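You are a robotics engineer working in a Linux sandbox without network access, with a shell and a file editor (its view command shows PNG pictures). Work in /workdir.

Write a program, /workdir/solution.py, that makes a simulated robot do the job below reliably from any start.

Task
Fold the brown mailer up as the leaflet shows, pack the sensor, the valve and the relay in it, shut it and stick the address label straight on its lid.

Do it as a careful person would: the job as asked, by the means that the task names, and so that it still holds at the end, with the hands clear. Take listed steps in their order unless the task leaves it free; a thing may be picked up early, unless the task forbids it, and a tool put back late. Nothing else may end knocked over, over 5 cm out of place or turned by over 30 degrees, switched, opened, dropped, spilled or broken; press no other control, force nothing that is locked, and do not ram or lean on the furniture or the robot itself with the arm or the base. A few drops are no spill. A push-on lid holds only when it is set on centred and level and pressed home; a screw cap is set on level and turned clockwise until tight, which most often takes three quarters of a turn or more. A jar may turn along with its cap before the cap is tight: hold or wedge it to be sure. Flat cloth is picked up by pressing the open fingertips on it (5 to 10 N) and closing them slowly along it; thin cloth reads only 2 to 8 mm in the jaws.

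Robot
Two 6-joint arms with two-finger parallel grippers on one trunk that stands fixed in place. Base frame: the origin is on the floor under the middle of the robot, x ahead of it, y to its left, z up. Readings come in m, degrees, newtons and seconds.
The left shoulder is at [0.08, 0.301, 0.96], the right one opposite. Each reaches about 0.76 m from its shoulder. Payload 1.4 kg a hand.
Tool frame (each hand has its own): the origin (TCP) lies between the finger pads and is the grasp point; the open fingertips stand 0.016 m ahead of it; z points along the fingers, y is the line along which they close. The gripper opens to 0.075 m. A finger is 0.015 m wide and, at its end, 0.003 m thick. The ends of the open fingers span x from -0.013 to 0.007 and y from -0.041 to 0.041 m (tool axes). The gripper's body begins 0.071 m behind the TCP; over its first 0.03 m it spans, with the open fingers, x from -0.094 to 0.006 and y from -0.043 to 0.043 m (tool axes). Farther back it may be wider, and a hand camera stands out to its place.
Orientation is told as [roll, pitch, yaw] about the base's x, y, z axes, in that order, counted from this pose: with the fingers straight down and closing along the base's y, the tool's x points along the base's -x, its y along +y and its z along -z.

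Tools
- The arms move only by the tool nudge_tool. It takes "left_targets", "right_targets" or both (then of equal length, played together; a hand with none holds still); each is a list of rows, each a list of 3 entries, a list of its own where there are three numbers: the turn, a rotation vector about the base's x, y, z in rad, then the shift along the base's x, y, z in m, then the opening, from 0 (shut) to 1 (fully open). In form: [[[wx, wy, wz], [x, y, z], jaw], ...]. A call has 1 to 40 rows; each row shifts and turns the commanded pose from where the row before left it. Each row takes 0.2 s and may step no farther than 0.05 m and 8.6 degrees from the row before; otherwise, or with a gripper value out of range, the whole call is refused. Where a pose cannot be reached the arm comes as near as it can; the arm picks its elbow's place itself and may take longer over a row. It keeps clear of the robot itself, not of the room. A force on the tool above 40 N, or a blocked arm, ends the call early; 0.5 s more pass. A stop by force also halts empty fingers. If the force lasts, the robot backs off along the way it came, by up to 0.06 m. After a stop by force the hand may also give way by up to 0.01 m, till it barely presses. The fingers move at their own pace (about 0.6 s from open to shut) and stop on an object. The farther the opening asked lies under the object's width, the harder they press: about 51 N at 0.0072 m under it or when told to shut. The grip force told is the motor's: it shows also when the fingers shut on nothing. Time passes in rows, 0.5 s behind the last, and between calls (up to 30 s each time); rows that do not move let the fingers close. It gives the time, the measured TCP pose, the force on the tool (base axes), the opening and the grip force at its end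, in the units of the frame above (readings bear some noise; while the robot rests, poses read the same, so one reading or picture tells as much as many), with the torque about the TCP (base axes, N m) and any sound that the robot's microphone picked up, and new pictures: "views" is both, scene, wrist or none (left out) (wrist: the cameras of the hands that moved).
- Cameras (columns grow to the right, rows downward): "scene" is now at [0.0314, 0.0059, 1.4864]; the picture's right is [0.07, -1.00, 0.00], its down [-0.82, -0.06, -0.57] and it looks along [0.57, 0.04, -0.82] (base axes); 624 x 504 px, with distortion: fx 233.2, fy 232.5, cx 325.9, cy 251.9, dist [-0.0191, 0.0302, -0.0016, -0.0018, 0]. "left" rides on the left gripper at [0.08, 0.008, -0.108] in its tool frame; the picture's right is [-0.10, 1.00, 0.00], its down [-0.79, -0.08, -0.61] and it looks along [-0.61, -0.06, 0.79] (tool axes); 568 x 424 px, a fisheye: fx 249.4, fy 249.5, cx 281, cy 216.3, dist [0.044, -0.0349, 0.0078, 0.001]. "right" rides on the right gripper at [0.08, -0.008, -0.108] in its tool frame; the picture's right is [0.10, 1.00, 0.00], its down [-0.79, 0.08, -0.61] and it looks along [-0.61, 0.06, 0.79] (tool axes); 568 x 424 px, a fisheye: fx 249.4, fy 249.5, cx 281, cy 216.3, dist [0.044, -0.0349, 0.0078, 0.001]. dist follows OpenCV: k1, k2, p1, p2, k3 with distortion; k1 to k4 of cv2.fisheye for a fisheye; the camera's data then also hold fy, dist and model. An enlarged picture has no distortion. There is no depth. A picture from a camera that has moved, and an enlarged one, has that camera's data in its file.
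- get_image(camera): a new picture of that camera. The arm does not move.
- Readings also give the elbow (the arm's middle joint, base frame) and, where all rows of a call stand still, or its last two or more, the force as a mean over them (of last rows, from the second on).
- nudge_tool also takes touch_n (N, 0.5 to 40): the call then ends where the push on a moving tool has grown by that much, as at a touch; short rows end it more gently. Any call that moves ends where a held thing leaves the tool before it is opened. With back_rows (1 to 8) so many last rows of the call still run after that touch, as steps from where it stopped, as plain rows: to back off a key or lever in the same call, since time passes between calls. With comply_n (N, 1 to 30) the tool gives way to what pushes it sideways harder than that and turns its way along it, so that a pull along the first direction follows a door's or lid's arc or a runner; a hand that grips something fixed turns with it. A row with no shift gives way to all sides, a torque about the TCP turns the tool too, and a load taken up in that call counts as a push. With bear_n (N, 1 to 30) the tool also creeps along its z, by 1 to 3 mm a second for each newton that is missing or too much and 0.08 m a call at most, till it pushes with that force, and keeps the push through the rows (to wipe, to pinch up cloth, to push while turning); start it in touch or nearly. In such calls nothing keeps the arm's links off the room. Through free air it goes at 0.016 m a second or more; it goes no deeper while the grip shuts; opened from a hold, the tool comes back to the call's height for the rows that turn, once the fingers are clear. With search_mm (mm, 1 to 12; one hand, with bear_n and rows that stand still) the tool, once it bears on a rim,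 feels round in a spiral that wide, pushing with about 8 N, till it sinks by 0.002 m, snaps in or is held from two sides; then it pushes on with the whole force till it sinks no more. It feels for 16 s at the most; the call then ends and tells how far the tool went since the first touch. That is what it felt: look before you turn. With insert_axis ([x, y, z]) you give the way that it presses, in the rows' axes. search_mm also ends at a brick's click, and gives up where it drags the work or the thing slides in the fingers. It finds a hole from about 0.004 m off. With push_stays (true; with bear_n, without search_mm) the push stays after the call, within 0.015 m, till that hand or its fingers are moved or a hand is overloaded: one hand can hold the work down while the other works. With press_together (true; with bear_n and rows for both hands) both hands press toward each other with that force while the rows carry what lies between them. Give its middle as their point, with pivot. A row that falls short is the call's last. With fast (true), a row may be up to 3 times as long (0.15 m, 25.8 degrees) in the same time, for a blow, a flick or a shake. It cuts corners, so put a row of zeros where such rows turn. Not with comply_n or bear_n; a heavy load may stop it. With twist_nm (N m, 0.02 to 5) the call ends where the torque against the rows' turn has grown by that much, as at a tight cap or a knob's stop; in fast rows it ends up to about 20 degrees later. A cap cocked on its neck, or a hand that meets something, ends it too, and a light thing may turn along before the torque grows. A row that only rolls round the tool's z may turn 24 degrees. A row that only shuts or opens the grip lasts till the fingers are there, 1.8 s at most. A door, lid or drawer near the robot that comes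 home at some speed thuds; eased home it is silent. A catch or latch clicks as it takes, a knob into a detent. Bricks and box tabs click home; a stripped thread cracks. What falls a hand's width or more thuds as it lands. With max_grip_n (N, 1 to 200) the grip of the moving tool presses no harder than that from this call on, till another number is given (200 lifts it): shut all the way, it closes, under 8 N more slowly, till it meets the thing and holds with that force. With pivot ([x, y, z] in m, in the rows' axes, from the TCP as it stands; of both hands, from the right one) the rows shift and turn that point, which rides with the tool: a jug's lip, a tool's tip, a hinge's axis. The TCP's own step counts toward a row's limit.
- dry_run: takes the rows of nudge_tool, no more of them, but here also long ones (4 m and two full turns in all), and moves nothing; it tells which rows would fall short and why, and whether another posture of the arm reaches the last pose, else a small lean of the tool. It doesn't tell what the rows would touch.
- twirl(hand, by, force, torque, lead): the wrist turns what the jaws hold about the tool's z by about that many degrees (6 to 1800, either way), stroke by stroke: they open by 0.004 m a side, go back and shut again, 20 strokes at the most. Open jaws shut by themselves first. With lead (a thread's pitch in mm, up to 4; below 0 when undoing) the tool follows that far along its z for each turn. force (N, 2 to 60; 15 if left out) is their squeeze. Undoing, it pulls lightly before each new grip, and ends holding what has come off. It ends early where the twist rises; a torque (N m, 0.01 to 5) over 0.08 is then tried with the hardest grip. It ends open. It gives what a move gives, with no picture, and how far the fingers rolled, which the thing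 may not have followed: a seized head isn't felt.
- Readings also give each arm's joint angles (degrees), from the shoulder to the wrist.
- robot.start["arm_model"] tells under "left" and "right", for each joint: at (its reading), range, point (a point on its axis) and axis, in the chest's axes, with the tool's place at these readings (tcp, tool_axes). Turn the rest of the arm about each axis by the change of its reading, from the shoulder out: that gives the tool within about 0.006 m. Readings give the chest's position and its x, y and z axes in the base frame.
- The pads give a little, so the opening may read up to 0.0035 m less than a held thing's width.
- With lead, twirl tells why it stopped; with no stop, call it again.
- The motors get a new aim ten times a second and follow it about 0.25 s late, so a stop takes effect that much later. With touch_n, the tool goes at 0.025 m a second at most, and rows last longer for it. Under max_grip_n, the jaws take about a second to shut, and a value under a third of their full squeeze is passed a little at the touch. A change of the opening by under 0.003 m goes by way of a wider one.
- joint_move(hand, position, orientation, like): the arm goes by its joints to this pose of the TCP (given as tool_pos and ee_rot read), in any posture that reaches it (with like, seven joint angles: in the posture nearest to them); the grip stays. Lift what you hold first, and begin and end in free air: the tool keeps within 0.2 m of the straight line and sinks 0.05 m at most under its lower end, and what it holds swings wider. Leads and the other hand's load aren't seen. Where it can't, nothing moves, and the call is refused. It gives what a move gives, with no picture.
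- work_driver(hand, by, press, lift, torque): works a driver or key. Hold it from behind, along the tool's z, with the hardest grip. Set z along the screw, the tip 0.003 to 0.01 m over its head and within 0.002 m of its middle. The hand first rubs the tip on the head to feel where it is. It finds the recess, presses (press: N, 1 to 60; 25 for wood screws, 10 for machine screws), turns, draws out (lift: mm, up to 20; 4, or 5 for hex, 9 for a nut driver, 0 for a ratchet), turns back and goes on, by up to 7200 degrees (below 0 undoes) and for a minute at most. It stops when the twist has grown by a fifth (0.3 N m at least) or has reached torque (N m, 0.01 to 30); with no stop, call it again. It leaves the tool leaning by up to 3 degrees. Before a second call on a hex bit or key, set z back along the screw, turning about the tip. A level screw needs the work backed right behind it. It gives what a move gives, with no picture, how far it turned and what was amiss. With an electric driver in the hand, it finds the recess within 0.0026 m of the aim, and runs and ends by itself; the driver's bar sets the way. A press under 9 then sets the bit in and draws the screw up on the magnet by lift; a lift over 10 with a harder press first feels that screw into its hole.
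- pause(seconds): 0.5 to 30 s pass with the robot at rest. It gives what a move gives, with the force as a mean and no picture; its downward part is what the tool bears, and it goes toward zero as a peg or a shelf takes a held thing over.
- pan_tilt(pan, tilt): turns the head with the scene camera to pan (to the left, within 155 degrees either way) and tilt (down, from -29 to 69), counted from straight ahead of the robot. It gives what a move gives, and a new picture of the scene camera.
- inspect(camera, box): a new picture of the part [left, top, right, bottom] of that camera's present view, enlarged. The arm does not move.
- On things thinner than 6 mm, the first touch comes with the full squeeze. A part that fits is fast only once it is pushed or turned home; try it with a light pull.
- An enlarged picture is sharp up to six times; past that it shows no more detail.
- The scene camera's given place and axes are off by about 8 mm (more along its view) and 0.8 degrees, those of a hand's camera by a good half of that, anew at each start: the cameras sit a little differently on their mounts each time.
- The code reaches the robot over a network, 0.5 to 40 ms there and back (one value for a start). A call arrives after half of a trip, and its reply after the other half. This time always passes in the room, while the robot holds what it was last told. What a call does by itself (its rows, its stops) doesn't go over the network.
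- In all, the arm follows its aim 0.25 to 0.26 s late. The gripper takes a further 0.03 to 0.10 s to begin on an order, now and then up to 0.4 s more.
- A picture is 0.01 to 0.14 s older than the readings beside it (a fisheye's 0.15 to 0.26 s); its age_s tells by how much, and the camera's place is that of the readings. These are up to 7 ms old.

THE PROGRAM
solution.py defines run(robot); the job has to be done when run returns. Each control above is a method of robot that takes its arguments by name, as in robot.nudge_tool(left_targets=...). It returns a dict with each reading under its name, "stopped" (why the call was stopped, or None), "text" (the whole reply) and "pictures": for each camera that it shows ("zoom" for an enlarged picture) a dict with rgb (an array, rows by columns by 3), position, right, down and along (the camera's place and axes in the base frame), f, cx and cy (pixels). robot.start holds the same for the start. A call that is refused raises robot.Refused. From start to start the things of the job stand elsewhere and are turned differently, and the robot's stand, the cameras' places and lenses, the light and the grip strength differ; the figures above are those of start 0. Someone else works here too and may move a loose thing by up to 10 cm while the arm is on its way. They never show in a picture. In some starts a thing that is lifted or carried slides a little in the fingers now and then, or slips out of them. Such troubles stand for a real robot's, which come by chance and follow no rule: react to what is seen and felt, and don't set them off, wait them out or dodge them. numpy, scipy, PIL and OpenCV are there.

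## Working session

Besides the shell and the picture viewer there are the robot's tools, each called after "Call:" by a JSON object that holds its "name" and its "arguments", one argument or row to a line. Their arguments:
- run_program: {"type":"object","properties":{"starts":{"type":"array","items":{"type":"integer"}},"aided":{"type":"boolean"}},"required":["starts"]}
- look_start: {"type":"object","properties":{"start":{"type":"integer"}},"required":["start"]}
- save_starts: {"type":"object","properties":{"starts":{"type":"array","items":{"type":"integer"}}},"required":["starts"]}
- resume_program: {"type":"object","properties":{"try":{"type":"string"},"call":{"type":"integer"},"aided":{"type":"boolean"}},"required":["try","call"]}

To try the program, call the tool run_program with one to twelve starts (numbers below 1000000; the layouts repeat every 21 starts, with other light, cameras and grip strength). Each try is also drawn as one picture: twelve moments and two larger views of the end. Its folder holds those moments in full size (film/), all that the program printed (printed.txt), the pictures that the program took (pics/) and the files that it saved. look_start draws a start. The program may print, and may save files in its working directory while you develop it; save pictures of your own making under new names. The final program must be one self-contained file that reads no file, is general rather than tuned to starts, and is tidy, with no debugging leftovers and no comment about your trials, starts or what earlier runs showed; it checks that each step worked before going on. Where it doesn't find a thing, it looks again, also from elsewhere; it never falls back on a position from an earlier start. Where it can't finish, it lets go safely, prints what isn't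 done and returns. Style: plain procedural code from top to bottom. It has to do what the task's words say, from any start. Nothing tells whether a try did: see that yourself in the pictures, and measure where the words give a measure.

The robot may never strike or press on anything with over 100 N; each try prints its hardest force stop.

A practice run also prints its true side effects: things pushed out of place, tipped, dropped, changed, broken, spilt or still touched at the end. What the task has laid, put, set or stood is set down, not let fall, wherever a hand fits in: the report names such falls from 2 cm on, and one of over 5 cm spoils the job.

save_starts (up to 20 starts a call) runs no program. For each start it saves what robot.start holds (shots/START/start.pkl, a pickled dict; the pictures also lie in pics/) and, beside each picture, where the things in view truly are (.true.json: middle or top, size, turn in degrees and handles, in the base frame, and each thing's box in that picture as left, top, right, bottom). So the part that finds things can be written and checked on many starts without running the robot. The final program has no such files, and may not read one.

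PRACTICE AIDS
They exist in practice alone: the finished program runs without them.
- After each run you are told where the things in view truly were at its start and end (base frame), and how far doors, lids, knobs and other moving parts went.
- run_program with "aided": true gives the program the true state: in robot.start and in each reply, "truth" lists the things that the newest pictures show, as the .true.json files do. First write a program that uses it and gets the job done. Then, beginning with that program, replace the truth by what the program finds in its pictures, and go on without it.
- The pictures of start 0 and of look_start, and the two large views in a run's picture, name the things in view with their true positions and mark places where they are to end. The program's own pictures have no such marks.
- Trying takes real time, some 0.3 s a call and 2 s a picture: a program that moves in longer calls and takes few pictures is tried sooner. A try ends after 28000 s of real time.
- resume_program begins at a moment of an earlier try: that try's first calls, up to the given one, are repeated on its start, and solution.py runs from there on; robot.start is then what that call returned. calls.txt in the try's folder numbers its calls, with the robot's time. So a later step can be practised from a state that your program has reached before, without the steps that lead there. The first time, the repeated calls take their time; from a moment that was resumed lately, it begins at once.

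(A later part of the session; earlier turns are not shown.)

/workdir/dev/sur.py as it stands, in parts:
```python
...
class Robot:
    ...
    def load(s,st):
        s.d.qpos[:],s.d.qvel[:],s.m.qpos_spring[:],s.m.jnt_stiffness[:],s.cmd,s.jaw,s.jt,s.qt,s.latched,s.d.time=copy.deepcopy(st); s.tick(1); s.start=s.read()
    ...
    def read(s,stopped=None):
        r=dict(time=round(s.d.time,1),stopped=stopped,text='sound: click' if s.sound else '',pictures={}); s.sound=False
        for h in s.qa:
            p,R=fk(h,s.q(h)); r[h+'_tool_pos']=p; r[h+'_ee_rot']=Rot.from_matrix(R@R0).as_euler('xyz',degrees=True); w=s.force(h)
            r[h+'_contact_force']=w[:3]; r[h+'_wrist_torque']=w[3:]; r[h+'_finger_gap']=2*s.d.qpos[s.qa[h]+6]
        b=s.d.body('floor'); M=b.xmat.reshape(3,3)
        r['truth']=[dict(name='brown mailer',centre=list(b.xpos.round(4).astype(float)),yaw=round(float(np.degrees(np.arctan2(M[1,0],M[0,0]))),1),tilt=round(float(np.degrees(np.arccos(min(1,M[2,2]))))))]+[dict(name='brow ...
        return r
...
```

Call:
{"name": "run_program", "arguments": {
  "starts": [1,0],
  "aided": true
}}

```text
start 1: the program ran to its end; ended at 137 s after 95 calls; force stops 0; side effects: none; picture: runs/024_start1/film.png
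truly, at the start (base frame, m): brown mailer middle [0.411, 0.009, 0.741], turned -79.0 degrees; sensor middle [0.532, 0.277, 0.748], turned 169.0 degrees; brown mailer inside top [0.415, 0.01, 0.743], turned -79.0 degrees; valve middle [0.412, 0.402, 0.749], turned -170.0 degrees; relay middle [0.496, 0.401, 0.75], turned -95.0 degrees; address label middle [0.513, -0.358, 0.815], turned -112.0 degrees; brown mailer left inner wall middle [0.375, 0.203, 0.741], turned to 0.0 degrees (shut 90.0, open 0.0); brown mailer left wall top middle [0.381, 0.168, 0.741], turned to 0.0 degrees (shut 90.0, open 0.0); brown mailer left outer wall middle [0.388, 0.133, 0.741], turned to -0.0 degrees (shut 90.0, open 0.0); brown mailer left front ear middle [0.301, 0.107, 0.741], turned to -0.0 degrees (shut 90.0, open 0.0); brown mailer left back ear middle [0.478, 0.14, 0.741], turned to 0.0 degrees (shut 90.0, open 0.0); label feeder middle [0.548, -0.372, 0.777], turned -112.0 degrees; brown mailer left lid wing middle [0.57, 0.147, 0.741], turned to 0.0 degrees (shut 90.0, open 0.0); brown mailer front wall middle [0.321, -0.008, 0.741], turned to 0.0 degrees (shut 90.0, open 0.0); brown mailer right inner wall middle [0.447, -0.185, 0.741], turned to 0.0 degrees (shut 90.0, open 0.0); brown mailer back wall middle [0.501, 0.026, 0.741], turned to -0.0 degrees (shut 90.0, open 0.0)
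truly, at the end (base frame, m): brown mailer middle [0.411, 0.008, 0.742], turned -79.0 degrees; sensor middle [0.532, 0.277, 0.748], turned 169.0 degrees; brown mailer inside top [0.415, 0.009, 0.743], turned -79.0 degrees; valve middle [0.412, 0.402, 0.749], turned -170.0 degrees; relay middle [0.496, 0.401, 0.75], turned -95.0 degrees; address label middle [0.513, -0.358, 0.815], turned -112.0 degrees; brown mailer left inner wall middle [0.375, 0.202, 0.742], turned to -0.0 degrees (shut 90.0, open 0.0); brown mailer left wall top middle [0.381, 0.168, 0.742], turned to -0.0 degrees (shut 90.0, open 0.0); brown mailer left front ear middle [0.301, 0.106, 0.742], turned to 0.0 degrees (shut 90.0, open 0.0); brown mailer left outer wall middle [0.388, 0.132, 0.742], turned to -0.0 degrees (shut 90.0, open 0.0); brown mailer left back ear middle [0.478, 0.139, 0.742], turned to -0.0 degrees (shut 90.0, open 0.0); label feeder middle [0.548, -0.372, 0.777], turned -112.0 degrees; brown mailer front wall middle [0.322, -0.008, 0.742], turned to 0.0 degrees (shut 90.0, open 0.0); brown mailer left lid wing middle [0.571, 0.146, 0.742], turned to -0.0 degrees (shut 90.0, open 0.0); brown mailer right inner wall middle [0.448, -0.185, 0.742], turned to -0.0 degrees (shut 90.0, open 0.0); brown mailer right front ear middle [0.344, -0.122, 0.742], turned to 0.0 degrees (shut 90.0, open 0.0)
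truly, parts that move: brown mailer left inner wall turns from 90 (shut) to 0 (open) degrees: 0 at the start, 0 to 0 on the way, -0 at the end; brown mailer left wall top turns from 90 (shut) to 0 (open) degrees: 0 at the start, 0 to 0 on the way, -0 at the end; brown mailer left outer wall turns from 90 (shut) to 0 (open) degrees: -0 at the start, -0 to -0 on the way, -0 at the end; brown mailer left front ear turns from 90 (shut) to 0 (open) degrees: -0 at the start, -0 to -0 on the way, 0 at the end; brown mailer left back ear turns from 90 (shut) to 0 (open) degrees: 0 at the start, 0 to 0 on the way, -0 at the end; brown mailer left lid wing turns from 90 (shut) to 0 (open) degrees: 0 at the start, 0 to 0 on the way, -0 at the end; brown mailer front wall turns from 90 (shut) to 0 (open) degrees: 0 at the start, 0 to 0.1 on the way, 0 at the end; brown mailer right inner wall turns from 90 (shut) to 0 (open) degrees: 0 at the start, 0 to 0 on the way, -0 at the end
 left [ 35.  38.  89.  50.  73. 151.]
  LIMIT left [ 34.  39.  88.  51.  73. 145.]
  LIMIT left [ 34.  40.  86.  52.  72. 138.]
  LIMIT left [ 34.  40.  85.  53.  72. 132.]
  LIMIT left [ 34.  41.  83.  55.  72. 127.]
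  LIMIT left [ 33.  42.  81.  57.  72. 121.]
  ! None ['left hand out of reach, approached as far as the arm can: row 3 (row 3: joint 6 at its end (1 is at the shoulder); short by 0.001 m and 5.0 degrees)']
  LIMIT left [35. 67. 32. 88. 77. 24.]
  LIMIT left [36. 68. 31. 89. 78. 19.]
  LIMIT left [36. 68. 30. 89. 79. 14.]
  LIMIT left [36. 68. 31. 89. 80.  8.]
  ! None ['left hand out of reach, approached as far as the arm can: row 1 (row 1: joint 6 at its end (1 is at the shoulder); short by 0.01 m and 5.0 degrees)']
  ! None ['left hand out of reach, approached as far as the arm can: row 15 (row 15: joint 6 at its end (1 is at the shoulder); short by 0.004 m and 5.0 degrees)']
  LIMIT right [41. 67. 28. 90. 98. 39.]
  LIMIT right [41. 71. 20. 93. 99. 34.]
  LIMIT right [41. 75. 14. 96. 99. 29.]
  LIMIT right [ 42.  76.  14.  96. 100.  23.]
  LIMIT right [ 42.  76.  14.  95. 101.  18.]
  LIMIT right [ 42.  77.  14.  95. 101.  13.]
  LIMIT right [ 42.  77.  14.  94. 102.   7.]
  LIMIT right [ 43.  77.  14.  93. 103.   2.]
  LIMIT right [ 43.  78.  14.  93. 103.  -4.]
  LIMIT right [ 43.  78.  14.  92. 104.  -9.]
  LIMIT right [ 44.  79.  14.  91. 104. -14.]
  ! None ['right hand out of reach, approached as far as the arm can: row 5 (row 5: joint 4 at its end (1 is at the shoulder); short by 0.003 m and 3.0 degrees)']
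  ! None ['right hand out of reach, approached as far as the arm can: row 1 (row 1: joint 6 at its end (1 is at the shoulder); short by 0.012 m and 2.0 degrees)']
  ! None ['right hand out of reach, approached as far as the arm can: row 19 (row 19: joint 6 at its end (1 is at the shoulder); short by 0.002 m and 3.0 degrees)']
  ! None ['right hand out of reach, approached as far as the arm can: row 21 (row 21: joint 4 at its end (1 is at the shoulder); short by 0.005 m and 3.0 degrees)']
  ! None ['right hand out of reach, approached as far as the arm can: row 11 (row 11: joint 6 at its end (1 is at the shoulder); short by 0.005 m and 5.0 degrees)']
  ! None ['right hand out of reach, approached as far as the arm can: row 14 (row 14: joint 4 at its end (1 is at the shoulder); short by 0.021 m and 1.0 degrees)']
dict_keys(['position', 'right', 'down', 'along', 'f', 'cx', 'cy', 'fy', 'dist', 'model', 'age_s', 'rgb']) (503, 624, 3)

start 0: the program ran to its end; ended at 143 s after 95 calls; force stops 0; side effects: none; picture: runs/024_start0/film.png
truly, at the start (base frame, m): brown mailer middle [0.409, 0.076, 0.741], turned -54.0 degrees; sensor middle [0.376, 0.499, 0.748], turned 24.0 degrees; brown mailer inside top [0.413, 0.078, 0.743], turned -54.0 degrees; valve middle [0.571, 0.357, 0.749], turned 37.0 degrees; relay middle [0.295, 0.419, 0.75], turned 100.0 degrees; address label middle [0.511, -0.193, 0.815], turned -111.0 degrees; brown mailer left inner wall middle [0.293, 0.235, 0.741], turned to 0.0 degrees (shut 90.0, open 0.0); brown mailer left wall top middle [0.314, 0.207, 0.741], turned to 0.0 degrees (shut 90.0, open 0.0); brown mailer left back ear middle [0.413, 0.223, 0.741], turned to 0.0 degrees (shut 90.0, open 0.0); brown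 mailer left outer wall middle [0.335, 0.178, 0.741], turned to -0.0 degrees (shut 90.0, open 0.0); brown mailer left lid wing middle [0.493, 0.269, 0.741], turned to 0.0 degrees (shut 90.0, open 0.0); brown mailer left front ear middle [0.268, 0.116, 0.741], turned to -0.0 degrees (shut 90.0, open 0.0); label feeder middle [0.546, -0.206, 0.777], turned -111.0 degrees; brown mailer back wall middle [0.483, 0.13, 0.741], turned to -0.0 degrees (shut 90.0, open 0.0); brown mailer lid middle [0.556, 0.183, 0.741], turned to -0.0 degrees (shut 90.0, open 0.0); brown mailer front wall middle [0.336, 0.022, 0.741], turned to 0.0 degrees (shut 90.0, open 0.0)
truly, at the end (base frame, m): brown mailer middle [0.412, 0.077, 0.742], turned -54.0 degrees; sensor middle [0.376, 0.499, 0.748], turned 24.0 degrees; brown mailer inside top [0.415, 0.079, 0.743], turned -54.0 degrees; valve middle [0.571, 0.357, 0.749], turned 37.0 degrees; relay middle [0.295, 0.419, 0.75], turned 100.0 degrees; address label middle [0.511, -0.193, 0.815], turned -111.0 degrees; brown mailer left inner wall middle [0.297, 0.237, 0.742], turned to -0.0 degrees (shut 90.0, open 0.0); brown mailer left wall top middle [0.317, 0.208, 0.742], turned to -0.0 degrees (shut 90.0, open 0.0); brown mailer left back ear middle [0.417, 0.224, 0.742], turned to 0.0 degrees (shut 90.0, open 0.0); brown mailer left outer wall middle [0.338, 0.179, 0.742], turned to 0.0 degrees (shut 90.0, open 0.0); brown mailer left lid wing middle [0.498, 0.269, 0.742], turned to -0.0 degrees (shut 90.0, open 0.0); brown mailer left front ear middle [0.271, 0.119, 0.742], turned to 0.0 degrees (shut 90.0, open 0.0); brown mailer back wall middle [0.486, 0.13, 0.742], turned to -0.0 degrees (shut 90.0, open 0.0); brown mailer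 lid middle [0.559, 0.183, 0.742], turned to 0.1 degrees (shut 90.0, open 0.0); label feeder middle [0.546, -0.206, 0.777], turned -111.0 degrees; brown mailer tuck flap middle [0.629, 0.233, 0.742], turned to -0.0 degrees (shut 90.0, open 0.0)
truly, parts that move: brown mailer left inner wall turns from 90 (shut) to 0 (open) degrees: 0 at the start, 0 to 0 on the way, -0 at the end; brown mailer left wall top turns from 90 (shut) to 0 (open) degrees: 0 at the start, 0 to 0 on the way, -0 at the end; brown mailer left back ear turns from 90 (shut) to 0 (open) degrees: 0 at the start, 0 to 0 on the way, 0 at the end; brown mailer left outer wall turns from 90 (shut) to 0 (open) degrees: -0 at the start, -0 to -0 on the way, 0 at the end; brown mailer left lid wing turns from 90 (shut) to 0 (open) degrees: 0 at the start, 0 to 0 on the way, -0 at the end; brown mailer left front ear turns from 90 (shut) to 0 (open) degrees: -0 at the start, -0 to -0 on the way, 0 at the end; brown mailer back wall turns from 90 (shut) to 0 (open) degrees: -0 at the start, -0 to -0 on the way, -0 at the end; brown mailer lid turns from 90 (shut) to 0 (open) degrees: -0 at the start, -0 to 0.1 on the way, 0.1 at the end
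  LIMIT left [ 24.  19. 120.  22.  85. 123.]
  LIMIT left [ 25.  18. 121.  23.  87. 130.]
  LIMIT left [ 27.  18. 121.  23.  89. 137.]
  LIMIT left [ 28.  18. 120.  24.  91. 143.]
  LIMIT left [ 29.  18. 119.  25.  93. 150.]
  LIMIT left [ 31.  18. 118.  27.  95. 157.]
  LIMIT left [ 32.  19. 117.  29.  97. 164.]
  LIMIT left [ 33.  20. 115.  31.  99. 171.]
  LIMIT left [ 34.  21. 113.  34. 100. 177.]
  LIMIT left [  36.   22.  110.   37.  102. -176.]
  LIMIT left [  36.   24.  107.   40.  103. -169.]
  LIMIT left [  37.   25.  104.   43.  103. -162.]
  LIMIT left [  38.   27.  101.   47.  104. -156.]
  LIMIT left [  39.   29.   97.   50.  104. -149.]
  LIMIT left [  39.   32.   93.   54.  104. -143.]
  LIMIT left [  39.   34.   88.   58.  104. -137.]
  LIMIT left [  40.   37.   84.   62.  104. -131.]
  LIMIT left [  40.   39.   79.   66.  103. -125.]
  LIMIT left [  40.   42.   74.   70.  103. -119.]
  ! None ['left hand out of reach, approached as far as the arm can: row 10 (row 10: joint 6 at its end (1 is at the shoulder); short by 0.003 m and 5.0 degrees)']
  LIMIT left [ 36.  56.  50.  88.  92. -78.]
  LIMIT left [ 36.  56.  50.  88.  91. -74.]
  LIMIT left [ 35.  56.  51.  88.  89. -69.]
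  ! None ['left hand out of reach, approached as far as the arm can: row 1 (row 1: joint 6 at its end (1 is at the shoulder); short by 0.006 m and 5.0 degrees)']
  ! None ['left hand out of reach, approached as far as the arm can: row 22 (row 22: joint 6 at its end (1 is at the shoulder); short by 0.004 m and 4.0 degrees)']
  ! None ['left hand out of reach, approached as far as the arm can: row 2 (row 2: joint 6 at its end (1 is at the shoulder); short by 0.018 m and 4.0 degrees)']
  LIMIT right [ 51.  73.  14.  89.  82. -46.]
  LIMIT right [ 50.  73.  14.  89.  81. -42.]
  LIMIT right [ 49.  73.  14.  89.  80. -37.]
  LIMIT right [ 49.  74.  14.  89.  79. -32.]
  LIMIT right [ 48.  74.  14.  88.  77. -28.]
  LIMIT right [ 47.  74.  14.  88.  76. -23.]
  LIMIT right [ 46.  75.  14.  87.  75. -18.]
  LIMIT right [46. 75. 14. 92. 90. 26.]
dict_keys(['position', 'right', 'down', 'along', 'f', 'cx', 'cy', 'fy', 'dist', 'model', 'age_s', 'rgb']) (503, 624, 3)
```

```bash
cd /workdir && python3 - <<'E'
import pickle,cv2,numpy as np
L=pickle.load(open('runs/024_start1/cal.pkl','rb'))
I=[cv2.resize(L[1][1]['pictures']['zoom']['rgb'],(568,424))]+[L[i][1]['pictures'][L[i][0]]['rgb'] for i in (2,5,16,25,40)]
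cv2.imwrite('scratch/m.png',np.vstack([np.hstack(I[:3]),np.hstack(I[3:])])[...,::-1])
print({k:v for k,v in L[1][1]['pictures']['zoom'].items() if k!='rgb'}); print(L[2][1]['truth'][0])
E
```

```text
{'position': array([0.0356, 0.003 , 1.4913]), 'right': array([ 0.0355, -0.9994,  0.    ]), 'down': array([-0.7867, -0.028 , -0.6167]), 'along': array([ 0.6164,  0.0219, -0.7872]), 'f': 904.2, 'cx': 319.2, 'cy': 145.6, 'age_s': 0.046}
{'name': 'brown mailer', 'centre': [0.411, 0.009, 0.741], 'size': [0.186, 0.118, 0.003], 'yaw': -79.0, 'tilt': 0, 'foot_top_z': [0.74, 0.743]}
```

View /workdir/scratch/m.png

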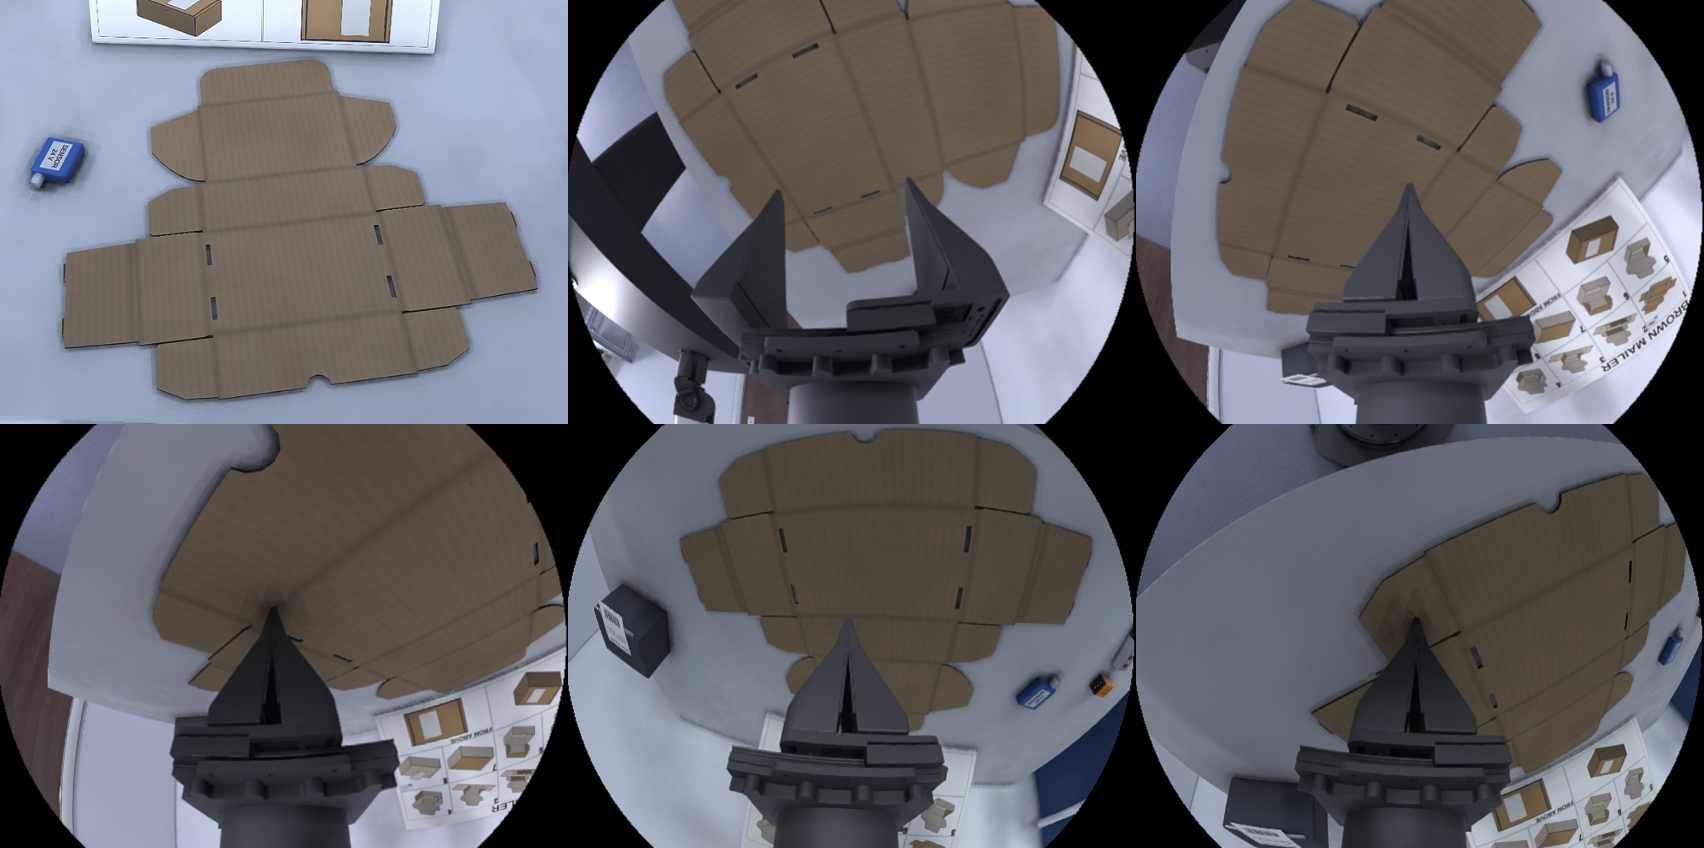

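```bash
mkdir -p /workdir/src && cd /workdir && cat > src/a_base.py <<'E'
import numpy as np
import cv2
from scipy.optimize import least_squares
from scipy.spatial.transform import Rotation

# Lengths are in mm, angles in degrees, forces in N. A pose is a 4 x 4 matrix.

TABLE = 740.0
SIDE = {'left': 1, 'right': -1}
S = {}


# ---------------------------------------------------------------- geometry

def sin(a):
    return np.sin(np.radians(a))


def cos(a):
    return np.cos(np.radians(a))


def unit(v):
    v = np.asarray(v, float)
    return v / (np.linalg.norm(v, axis=-1, keepdims=True) + 1e-12)


def shift(*p):
    T = np.eye(4)
    T[:3, 3] = np.ravel(p)
    return T


def turn(axis, angle, about=(0, 0, 0)):
    """The pose that turns by angle round the axis through a point."""
    T = np.eye(4)
    T[:3, :3] = cv2.Rodrigues(unit(axis) * np.radians(angle))[0]
    T[:3, 3] = about - T[:3, :3] @ about
    return T


def twist(v):
    """The pose made of a shift v[:3] and a rotation vector v[3:]."""
    return shift(v[:3]) @ turn(v[3:], np.linalg.norm(v[3:]))


def rotvec(T):
    return np.degrees(Rotation.from_matrix(T[:3, :3]).as_rotvec())


def inv(T):
    return np.linalg.inv(T)


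def at(T, p):
    return np.asarray(p, float) @ T[:3, :3].T + T[:3, 3]


def flat_pose(x, y, yaw, z=TABLE):
    return shift(x, y, z) @ turn(Z, yaw)


def heading(T):
    return np.degrees(np.arctan2(T[1, 0], T[0, 0]))


def wrap(a, period=360):
    return (a + period / 2) % period - period / 2


X, Y, Z = np.eye(3)
DOWN = np.diag([-1.0, 1, -1, 1])


# ---------------------------------------------------------------- the arms' joints

def chain(h, q):
    """A point on each joint's axis, the axes, and the tool's pose."""
    s = SIDE[h]
    base = shift(60, 300 * s, 960) @ turn(Z, -s * q[0])
    upper = base @ shift(20, 0, 0) @ turn(Y, q[1])
    fore = upper @ shift(0, 0, 264) @ turn(Y, q[2] - 90)
    wrist = fore @ shift(245, 0, 60) @ turn(Y, q[3] - 90)
    hand = wrist @ shift(0, 0, -74) @ turn(X, s * (q[4] - 90)) @ turn(Z, s * q[5]) @ DOWN
    points = np.array([T[:3, 3] for T in (base, upper, fore, wrist, hand, hand)])
    axes = np.array([-s * Z, base[:3, 1], base[:3, 1], base[:3, 1], s * wrist[:3, 0], -s * hand[:3, 2]])
    return points, axes, hand @ shift(44, 0, 166.3)


def forward(h, q):
    return chain(h, q)[2]


def joints_for(h, T):
    s = SIDE[h]
    w = at(T, [-44, 0, -166.3]) - [60, 300 * s, 960]
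    yaw = np.degrees(np.arctan2(w[1], w[0]))
    pitch, roll, spin = Rotation.from_matrix((turn(Z, -yaw) @ T @ DOWN)[:3, :3]).as_euler('YXZ', degrees=True)
    v = np.array([np.hypot(w[0], w[1]) - 20 + 74 * sin(pitch), w[2] + 74 * cos(pitch)])
    fore = np.hypot(245, 60)
    bend = np.degrees(np.arccos(np.clip((v @ v - 264 ** 2 - fore ** 2) / (2 * 264 * fore), -1, 1)))
    q2 = np.degrees(np.arctan2(v[0], v[1]) - np.arctan2(fore * sin(bend), 264 + fore * cos(bend)))
    q3 = bend + np.degrees(np.arctan2(60, 245))
    return np.array([-s * yaw, q2, q3, pitch + 180 - q2 - q3, s * roll + 90, s * spin])


def read_pose(h, reply):
    T = shift(1000 * np.array(reply[h + '_tool_pos']))
    T[:3, :3] = Rotation.from_euler('xyz', reply[h + '_ee_rot'], degrees=True).as_matrix()
    return T @ DOWN


E
cat > src/b_model.py <<'E'
# ---------------------------------------------------------------- the mailer
# Its own axes: the origin is under the middle of the floor, x runs along the front wall, y toward the lid.

CARD = 3.0


def mirrored(half):
    return half + [(-x, y) for x, y in half[::-1]]


def make_panels():
    """For each panel: its parent, a point of its crease, the crease's direction, and its outline in the flat blank."""
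    notch = [(11 * cos(a), -124 + 11 * sin(a)) for a in (0, 25, 50, 75)]
    ear = [(90, 62.5), (141, 62.5), (144, 66), (144, 107), (120, 120.5), (90, 120.5)]
    wing = [(82.7, 126), (95, 128), (108, 136), (123, 153), (138, 176), (138, 214.5), (82.7, 233)]
    panels = {
        'floor': (None, (0, 0), X, mirrored([(93, -59), (93, 59)])),
        'front': ('floor', (0, -59), -X, mirrored([(90, -59), (90, -124)] + notch)),
        'back': ('floor', (0, 59), X, mirrored([(90, 59), (90, 124)])),
        'lid': ('back', (0, 124), X, mirrored([(82.7, 124), (82.7, 239)])),
        'tuck': ('lid', (0, 239), X, mirrored([(77.5, 239), (77.5, 281), (72, 294), (60, 299)]))}
    for s, n in ((-1, 'L'), (1, 'R')):
        for name, parent, x, outline in (
                ('front ear', 'front', 90, [(x, -y) for x, y in ear]),
                ('back ear', 'back', 90, ear),
                ('wing', 'lid', 82.7, wing),
                ('outer', 'floor', 93, [(93, -59), (99, -60.5), (158.5, -60.5), (158.5, 60.5), (99, 60.5), (93, 59)]),
                ('top', 'outer' + n, 158.5, [(158.5, -56.5), (165, -56.5), (165, 56.5), (158.5, 56.5)]),
                ('inner', 'top' + n, 165, [(165, -56.5), (227.7, -53.7), (227.7, -43), (230.5, -43), (230.5, -20),
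                                          (227.7, -20), (227.7, 20), (230.5, 20), (230.5, 43), (227.7, 43),
                                          (227.7, 53.7), (165, 56.5)])):
            panels[name + n] = (parent, (s * x, 0), -s * Y, [(s * x, y) for x, y in outline])
    return panels


PANELS = make_panels()


def panel_poses(folds):
    """Where the folds take each panel of the flat blank."""
    poses = {None: np.eye(4)}
    for name, (parent, point, axis, _) in PANELS.items():
        poses[name] = poses[parent] @ turn(axis, folds.get(name, 0), np.array([*point, CARD / 2]))
    return poses


def make_rims():
    """Points along the outline of both faces of each panel, with the outline's direction."""
    rims = {}
    for name, (_, _, _, outline) in PANELS.items():
        corners = np.array(outline, float)
        points, ways = [], []
        for a, b in zip(corners, np.roll(corners, -1, 0)):
            n = int(np.linalg.norm(b - a) / 4) + 1
            points += [a + (b - a) * k / n for k in range(n)]
            ways += [unit(b - a) * (k > 0) for k in range(n)]
        rims[name] = (np.array([[(*p, z) for p in points] for z in (0, CARD)]), np.array([(*w, 0) for w in ways]))
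    return rims


RIMS = make_rims()


E
cat > src/c_see.py <<'E'
# ---------------------------------------------------------------- pictures

def camera_pose(pic):
    T = shift(1000 * np.array(pic['position']))
    u, _, v = np.linalg.svd(np.column_stack([pic['right'], pic['down'], pic['along']]))
    T[:3, :3] = u @ v
    return T


def project(pic, p):
    """Pixels of points given in the camera's axes."""
    x, y, z = np.moveaxis(p, -1, 0)
    k = pic.get('dist')
    if 'fish' in str(pic.get('model')):
        r = np.hypot(x, y) + 1e-9
        t = np.minimum(np.arctan2(r, z), 1.6)
        g = t * (1 + k[0] * t ** 2 + k[1] * t ** 4 + k[2] * t ** 6 + k[3] * t ** 8) / r
        x, y = x * g, y * g
    else:
        x, y = x / np.maximum(z, 1), y / np.maximum(z, 1)
        if k is not None:
            r = np.minimum(x * x + y * y, 4)
            g = 1 + k[0] * r + k[1] * r * r
            x, y = x * g + 2 * k[2] * x * y + k[3] * (r + 2 * x * x), y * g + k[2] * (r + 2 * y * y) + 2 * k[3] * x * y
    return np.stack([pic['cx'] + pic['f'] * x, pic['cy'] + pic.get('fy', pic['f']) * y], -1)


def sample(image, px):
    return cv2.remap(image, px.astype(np.float32), None, cv2.INTER_LINEAR, borderValue=0)


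def prepare(pic):
    """Adds to a picture how brown each pixel is, how much like the table, and where it shows anything."""
    rgb = pic['rgb'].astype(np.float32)
    red, green, blue = np.moveaxis(cv2.GaussianBlur(rgb, (0, 0), 0.8) + 4, -1, 0)
    warm, mid = np.log(red / blue), np.log(green / blue)
    valid = np.ones(warm.shape, np.uint8)
    if 'fish' in str(pic.get('model')):
        valid[:] = 0
        cv2.circle(valid, (int(pic['cx']), int(pic['cy'])), 268, 1, -1)
    grey = (valid > 0) & (blue > 50) & (warm < 0.1) & (warm > -0.45)
    if grey.any():
        warm, mid = warm - np.median(warm[grey]), mid - np.median(mid[grey])
    pic['brown'] = ((warm > 0.3) & (warm < 1.15) & (mid > 0.42 * warm) & (mid < 0.8 * warm)).astype(np.float32)
    ratio = np.median((blue / red)[pic['brown'] > 0]) if pic['brown'].any() else 0.55
    pic['pale'] = rgb[..., 2] - 0.8 * ratio * rgb[..., 0]
    pic['warm'], pic['valid'] = warm, cv2.erode(valid, np.ones((5, 5), np.uint8), borderValue=0)
    return pic


def mailer_mask(pic, T, poses, scale=1):
    """The pixels that the mailer covers, with T leading from its axes to the camera's."""
    mask = np.zeros(np.multiply(pic['valid'].shape, scale), np.uint8)
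    for name, (points, _) in RIMS.items():
        px = np.clip(project(pic, at(T @ poses[name], np.concatenate([points, points.mean(0)[None]]))), -3000, 3000)
        for face in ((px + 0.5) * scale - 0.5) * 8:
            cv2.fillPoly(mask, [face.astype(np.int32)], 1, shift=3)
    return mask


def match_outline(pic, T, folds, reach):
    """Pairs points of the mailer's outline with the nearest border between card and background in the picture."""
    poses = panel_poses(folds)
    mask = mailer_mask(pic, T, poses, 2).astype(np.float32)
    names, points, px, normal = [], [], [], []
    for name, (rim, way) in RIMS.items():
        p = project(pic, at(T @ poses[name], rim))
        n = unit(project(pic, at(T @ poses[name], rim + way)) - p)[..., ::-1] * [1, -1]
        plus, minus = (sample(mask, (p + k * n) * 2 + 0.5) for k in (2.5, -2.5))
        n = n * np.sign(minus - plus)[..., None]
        outer = (np.sum((p - p[::-1]) * n, -1) > 0) & (abs(minus - plus) > 0.9)
        outer &= sample(mask, (p + 7 * n) * 2 + 0.5) < 0.1
        names += [name] * outer.sum()
        points.append(rim[outer]), px.append(p[outer]), normal.append(n[outer])
    names, points, px, normal = np.array(names), np.vstack(points), np.vstack(px), np.vstack(normal)
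    if len(px) == 0:
        return names, points, px, normal, 0
    steps = np.arange(-reach - 6, reach + 6.1, 0.5)
    line = px[:, None] + steps[:, None] * normal[:, None]
    pale, brown, valid = (sample(pic[k].astype(np.float32), line) for k in ('pale', 'brown', 'valid'))
    i = np.arange(12, len(steps) - 12)
    rise = (pale[:, i + 2] - pale[:, i - 2]) / (pale[:, i + 5] + 10).clip(10)
    good = (brown[:, i - 12] > 0.5) & (brown[:, i + 7] < 0.5) & (brown[:, i + 12] < 0.5) & (valid[:, i + 5] * valid[:, i - 12] > 0.9)
    rise = np.where(good & (rise > 0.1), pale[:, i + 2] - pale[:, i - 2], 0)
    best = np.argmax(rise / (1 + (steps[i] / reach) ** 2), 1)
    rows = np.arange(len(px))
    found = (rise[rows, best] > 0) & (best > 0) & (best < len(i) - 1)
    near = i[best][:, None] + np.arange(-3, 4)
    slope = (pale[rows[:, None], near + 1] - pale[rows[:, None], near - 1]).clip(1e-3) ** 2
    offset = (steps[near] * slope).sum(1) / slope.sum(1)
    seen = int((valid[:, len(steps) // 2] > 0.9).sum())
    return names[found], points[found], (px + offset[:, None] * normal)[found], normal[found], seen


def outline_misses(pic, T, folds, match):
    names, points, px, normal, _ = match
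    poses = panel_poses(folds)
    moved = np.empty_like(points)
    for name in set(names):
        moved[names == name] = at(poses[name], points[names == name])
    return np.sum((project(pic, at(T, moved)) - px) * normal, 1)


def fit_outline(pics, explain, spread, reaches=(30, 20, 12, 7, 4, 3)):
    """Finds the numbers v, each about as large as its spread, for which explain(v) lays the mailer on the pictures.

    explain gives the mailer's pose in each camera, and its folds. Returned are v, the information that the
    pictures hold on it, and the share of the outline in view that fits.
    """
    spread = np.asarray(spread, float)
    v = np.zeros(len(spread))

    def misses(v):
        poses, folds = explain(v)
        return np.concatenate([outline_misses(p, T, folds, m) for p, T, m in zip(pics, poses, matches)])

    for reach in reaches:
        poses, folds = explain(v)
        matches = [match_outline(p, T, folds, reach) for p, T in zip(pics, poses)]
        miss = misses(v)
        J = np.column_stack([(misses(v + 0.05 * e) - miss) / 0.05 for e in np.eye(len(v))])
        step = np.zeros(len(v))
        for width in reach * np.array([1, 0.6, 0.4, 0.3, 0.25, 0.25]):
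            weight = 1 / (1 + ((miss + J @ step) / width) ** 2) ** 2 / (4 * width) ** 2
            information = J.T @ (J * weight[:, None])
            step = -np.linalg.solve(information + np.diag(spread ** -2), J.T @ (weight * miss) + v / spread ** 2)
        v = v + step
    return v, information, (abs(misses(v)) < 1.3).sum() / max(sum(m[4] for m in matches), 40)


E
cat > dev/dbg.py <<'E'
def overlay(pic,T,folds,up=1):
    im=cv2.resize(pic['rgb'],None,fx=up,fy=up,interpolation=cv2.INTER_CUBIC); im=np.clip(im*(225/np.percentile(im,95)),0,255).astype('u1').copy(); poses=panel_poses(folds)
    for name,(rim,_) in RIMS.items():
        p=project(pic,at(T@poses[name],rim.mean(0))); cv2.polylines(im,[(np.clip((p+.5)*up-.5,-3000,3000)*8).astype('i4')],True,(255,0,255),1,cv2.LINE_AA,3)
    for p in match_outline(pic,T,folds,3)[2]: cv2.circle(im,tuple(((p+.5)*up).astype(int)),1,(0,255,0),-1)
    return im
def sheet(I,cols=3,w=None,out='/workdir/scratch/m.png'):
    w=w or I[0].shape[1]; h=int(w*I[0].shape[0]/I[0].shape[1]); I=[cv2.resize(i,(w,h),interpolation=cv2.INTER_AREA) for i in I]; I+=[I[0]*0]*(-len(I)%cols)
    cv2.imwrite(out,np.vstack([np.hstack(I[i:i+cols]) for i in range(0,len(I),cols)])[...,::-1])
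E
cat > dev/L.py <<'E'
import glob,pickle,time,sys,json
for f in sorted(glob.glob('/workdir/src/[a-y]_*.py'))+['/workdir/dev/dbg.py']: exec(compile(open(f).read(),f,'exec'))
np.set_printoptions(precision=2,suppress=True,linewidth=200)
E
cat > dev/cal1.py <<'E'
exec(open('/workdir/dev/L.py').read())
for st in (1,0):
    L=pickle.load(open(f'runs/024_start{st}/cal.pkl','rb')); out=[]; I=[]
    for e in L:
        r=e[1]; pic=prepare(r['pictures'][e[0]]); t=[x for x in L[0][1]['truth'] if x['name']=='brown mailer'][0]
        B=flat_pose(t['centre'][0]*1000,t['centre'][1]*1000,t['yaw']); C=camera_pose(pic); t0=time.time()
        D=shift(0,0,-200) if e[0] in SIDE else np.eye(4)
        f=lambda v:([inv(C@D@twist(v)@inv(D))@B],{})
        v,H,q=fit_outline([pic],f,[15]*3+[4]*3,(40,40,30,20,12,7,4,3,3)); T=f(v)[0][0]
        m=outline_misses(pic,T,{},match_outline(pic,T,{},3))
        if st==1 and len(out)<12: print(e[0],v,round(q,2),len(m),np.median(abs(m)).round(2),round(time.time()-t0,2))
        out.append((e[0],r,T,q,e[2] if len(e)>2 else None)); I.append(overlay(pic,T,{}))
    print([round(float(o[3]),2) for o in out])
    pickle.dump(out,open(f'scratch/cal{st}.pkl','wb'))
    if st==1: sheet([I[i] for i in (1,2,5,16,25,40)],3,568)
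E
python3 dev/cal1.py
```

```text
scene [ 2.82  3.07 10.69 -0.46 -0.34 -0.71] 0.99 376 0.09 0.1
zoom [ 4.55  2.89  8.23 -0.42 -0.5  -0.67] 0.99 397 0.17 0.09
left [-11.16  13.48  -3.37   0.98   3.27   2.39] 0.8 228 0.2 0.09
left [-13.52 -20.92   1.32  -4.17   2.04   2.  ] 0.83 290 0.15 0.1
left [-0.29 28.77 -1.55  3.24  1.35  1.1 ] 0.76 265 0.16 0.1
left [-20.67  -9.23  -2.95  -2.87   3.66   2.02] 0.74 270 0.14 0.09
left [-4.45 -8.61 -1.28 -2.96  1.55  2.3 ] 0.62 202 0.25 0.09
left [ -0.58 -19.26  -6.95  -3.98  -0.39  -2.27] 0.93 319 0.13 0.1
left [  2.43 -15.76  -4.43  -3.53  -0.15   0.18] 0.63 244 0.34 0.1
left [ 2.63 14.93 -0.98  1.56  1.24  1.  ] 0.7 186 0.36 0.09
left [ 1.28 24.96 -2.26  2.97  1.24  0.07] 0.8 198 0.3 0.09
left [ 2.99 25.66 -1.72  3.13  0.93  0.68] 0.84 204 0.21 0.09
[0.99, 0.99, 0.8, 0.83, 0.76, 0.74, 0.62, 0.93, 0.63, 0.7, 0.8, 0.84, 0.97, 0.89, 0.85, 0.87, 0.77, 0.76, 0.74, 0.75, 0.76, 0.73, 0.76, 0.74, 0.83, 0.84, 0.75, 0.79, 0.65, 0.82, 0.97, 0.66, 0.86, 0.96, 0.95, 0.63, 0.78, 0.96, 0.79, 0.76, 0.73, 0.74, 0.76, 0.69, 0.63, 0.7]
[0.99, 0.97, 0.77, 0.82, 0.69, 0.83, 0.69, 0.9, 0.66, 0.67, 0.66, 0.84, 0.57, 0.8, 0.71, 0.98, 0.61, 0.61, 0.6, 0.6, 0.59, 0.59, 0.6, 0.6, 0.41, 0.75, 0.85, 0.78, 0.73, 0.89, 0.66, 0.76, 0.78, 0.8, 0.65, 0.86, 0.77, 0.79, 0.68, 0.67, 0.68, 0.68, 0.68, 0.68, 0.68, 0.68]
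```

View /workdir/scratch/m.png

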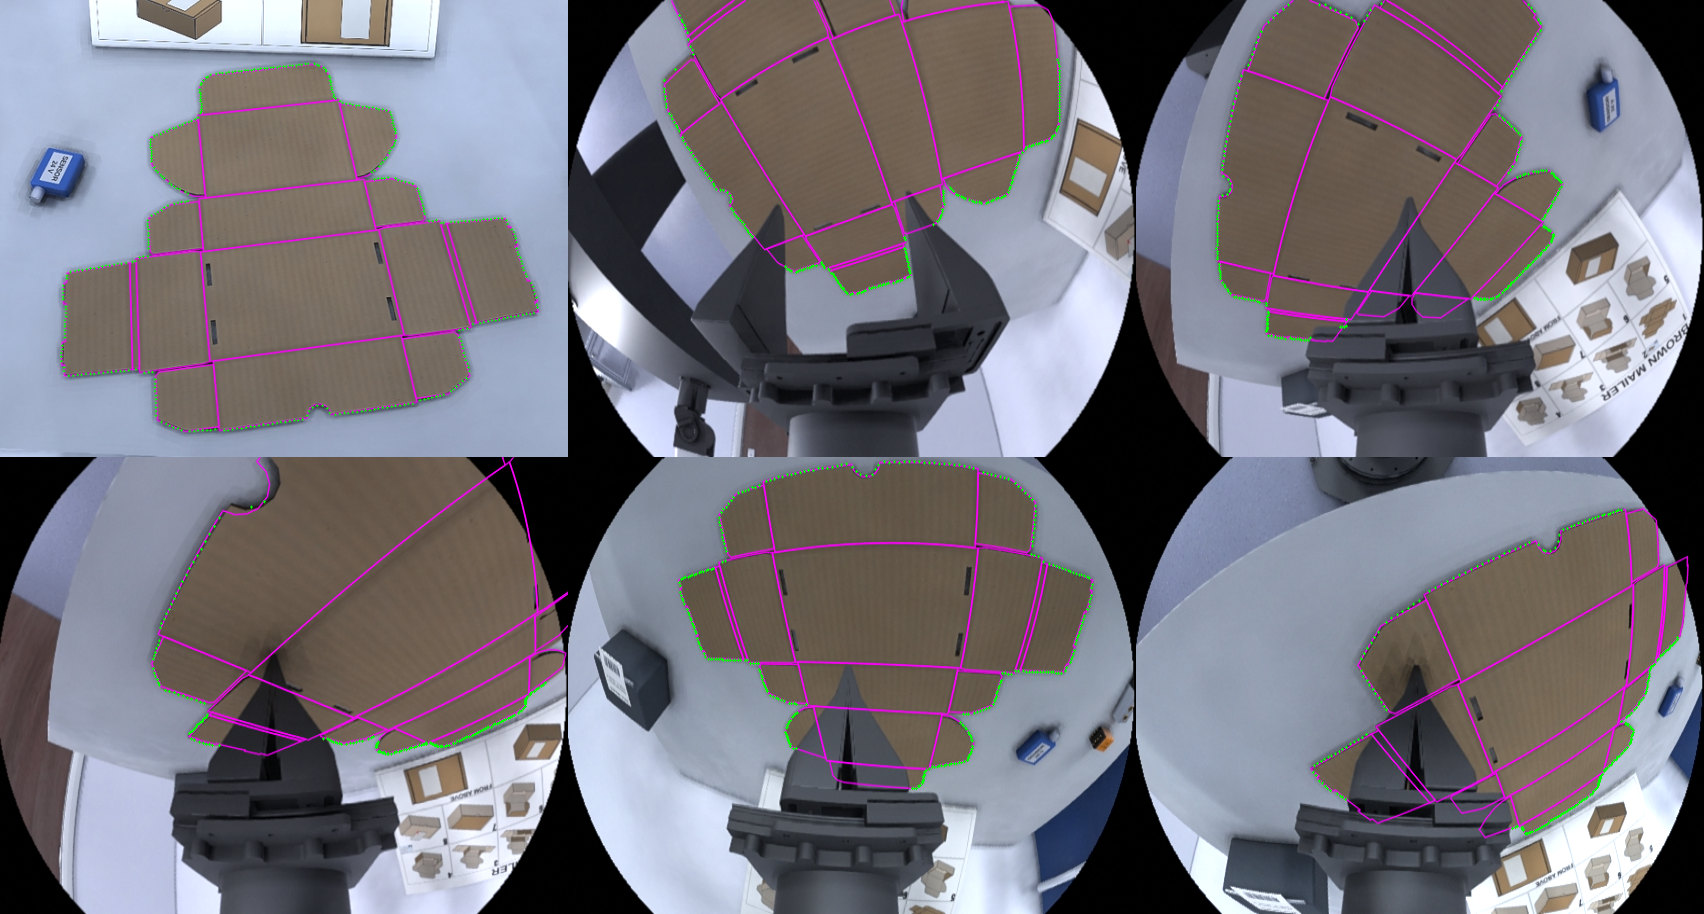

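```bash
cd /workdir && cat > dev/cal2.py <<'E'
exec(open('/workdir/dev/L.py').read())
def grav(h,q):
    P,A,T=chain(h,q); com=[(P[1]+P[2])/2,(P[2]+P[3])/2,P[3],P[4],at(T,[-35,0,-100])]; m=[1.2,1.0,0.4,0.4,0.9]; first=[2,3,4,5,6]
    return np.array([sum(mm*9.81*np.cross(c-P[j],-Z)@A[j]/1000 for c,mm,f in zip(com,m,first) if j<f) for j in range(6)])
for st in (1,0):
    D=pickle.load(open(f'scratch/cal{st}.pkl','rb')); t=[x for x in D[0][1]['truth'] if x['name']=='brown mailer'][0]; B0=flat_pose(t['centre'][0]*1000,t['centre'][1]*1000,t['yaw'])
    for h in SIDE:
        E=[d for d in D if d[0]==h]; Q=np.array([joints_for(h,read_pose(h,d[1])) for d in E]); M=inv(read_pose(h,E[0][1]))@camera_pose(E[0][1]['pictures'][h]); Gv=np.array([grav(h,q) for q in Q])
        use=[i for i in range(15) if E[i][3]>0.55]
        def res(v,kind,idx=use):
            Mm=M@twist(v[:6]); B=B0@flat_pose(*v[6:9],0); out=[]
            for i in idx:
                dq=v[9:15]+(kind>0)*v[15:21]*Gv[i]+(kind>1)*v[21:27]*np.tanh(Gv[i]/0.03)
                Tm=B@inv(E[i][2])@inv(Mm); Tp=forward(h,Q[i]+dq); out.append(np.r_[(Tm-Tp)[:3,3],rotvec(Tm@inv(Tp))*3])
            return np.array(out)
        sp=np.r_[[3]*3,[.4]*3,.5,.5,.3,[2]*6,[1]*12]
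        for kind in (0,1,2):
            s=least_squares(lambda v:np.r_[res(v,kind).ravel(),v/sp],np.zeros(27),loss='soft_l1'); v=s.x; r=res(v,kind)
            print(st,h,kind,'rms',np.sqrt((r**2).mean(0))/[1,1,1,3,3,3],'mount',v[:6],'off',v[9:15],v[15:21] if kind else '',v[21:] if kind>1 else '')
        if st==1:
          Mm=M@twist(v[:6]); B=B0@flat_pose(*v[6:9],0)
          for i in range(len(E)):
            q=joints_for(h,B@inv(E[i][2])@inv(Mm)); print('   dq',q-Q[i],'g',Gv[i,1:].round(2),'q',Q[i].round(0))
E
python3 dev/cal2.py
```

```text
Traceback (most recent call last):
  File "/workdir/dev/cal2.py", line 8, in <module>
    E=[d for d in D if d[0]==h]; Q=np.array([joints_for(h,read_pose(h,d[1])) for d in E]); M=inv(read_pose(h,E[0][1]))@camera_pose(E[0][1]['pictures'][h]); Gv=np.array([grav(h,q) for q in Q])
                                                          ~~~~~~~~~^^^^^^^^
  File "/workdir/src/a_base.py", line 108, in read_pose
    T = shift(1000 * np.array(reply[h + '_tool_pos']))
                              ~~~~~^^^^^^^^^^^^^^^^^
KeyError: 'left_tool_pos'
```

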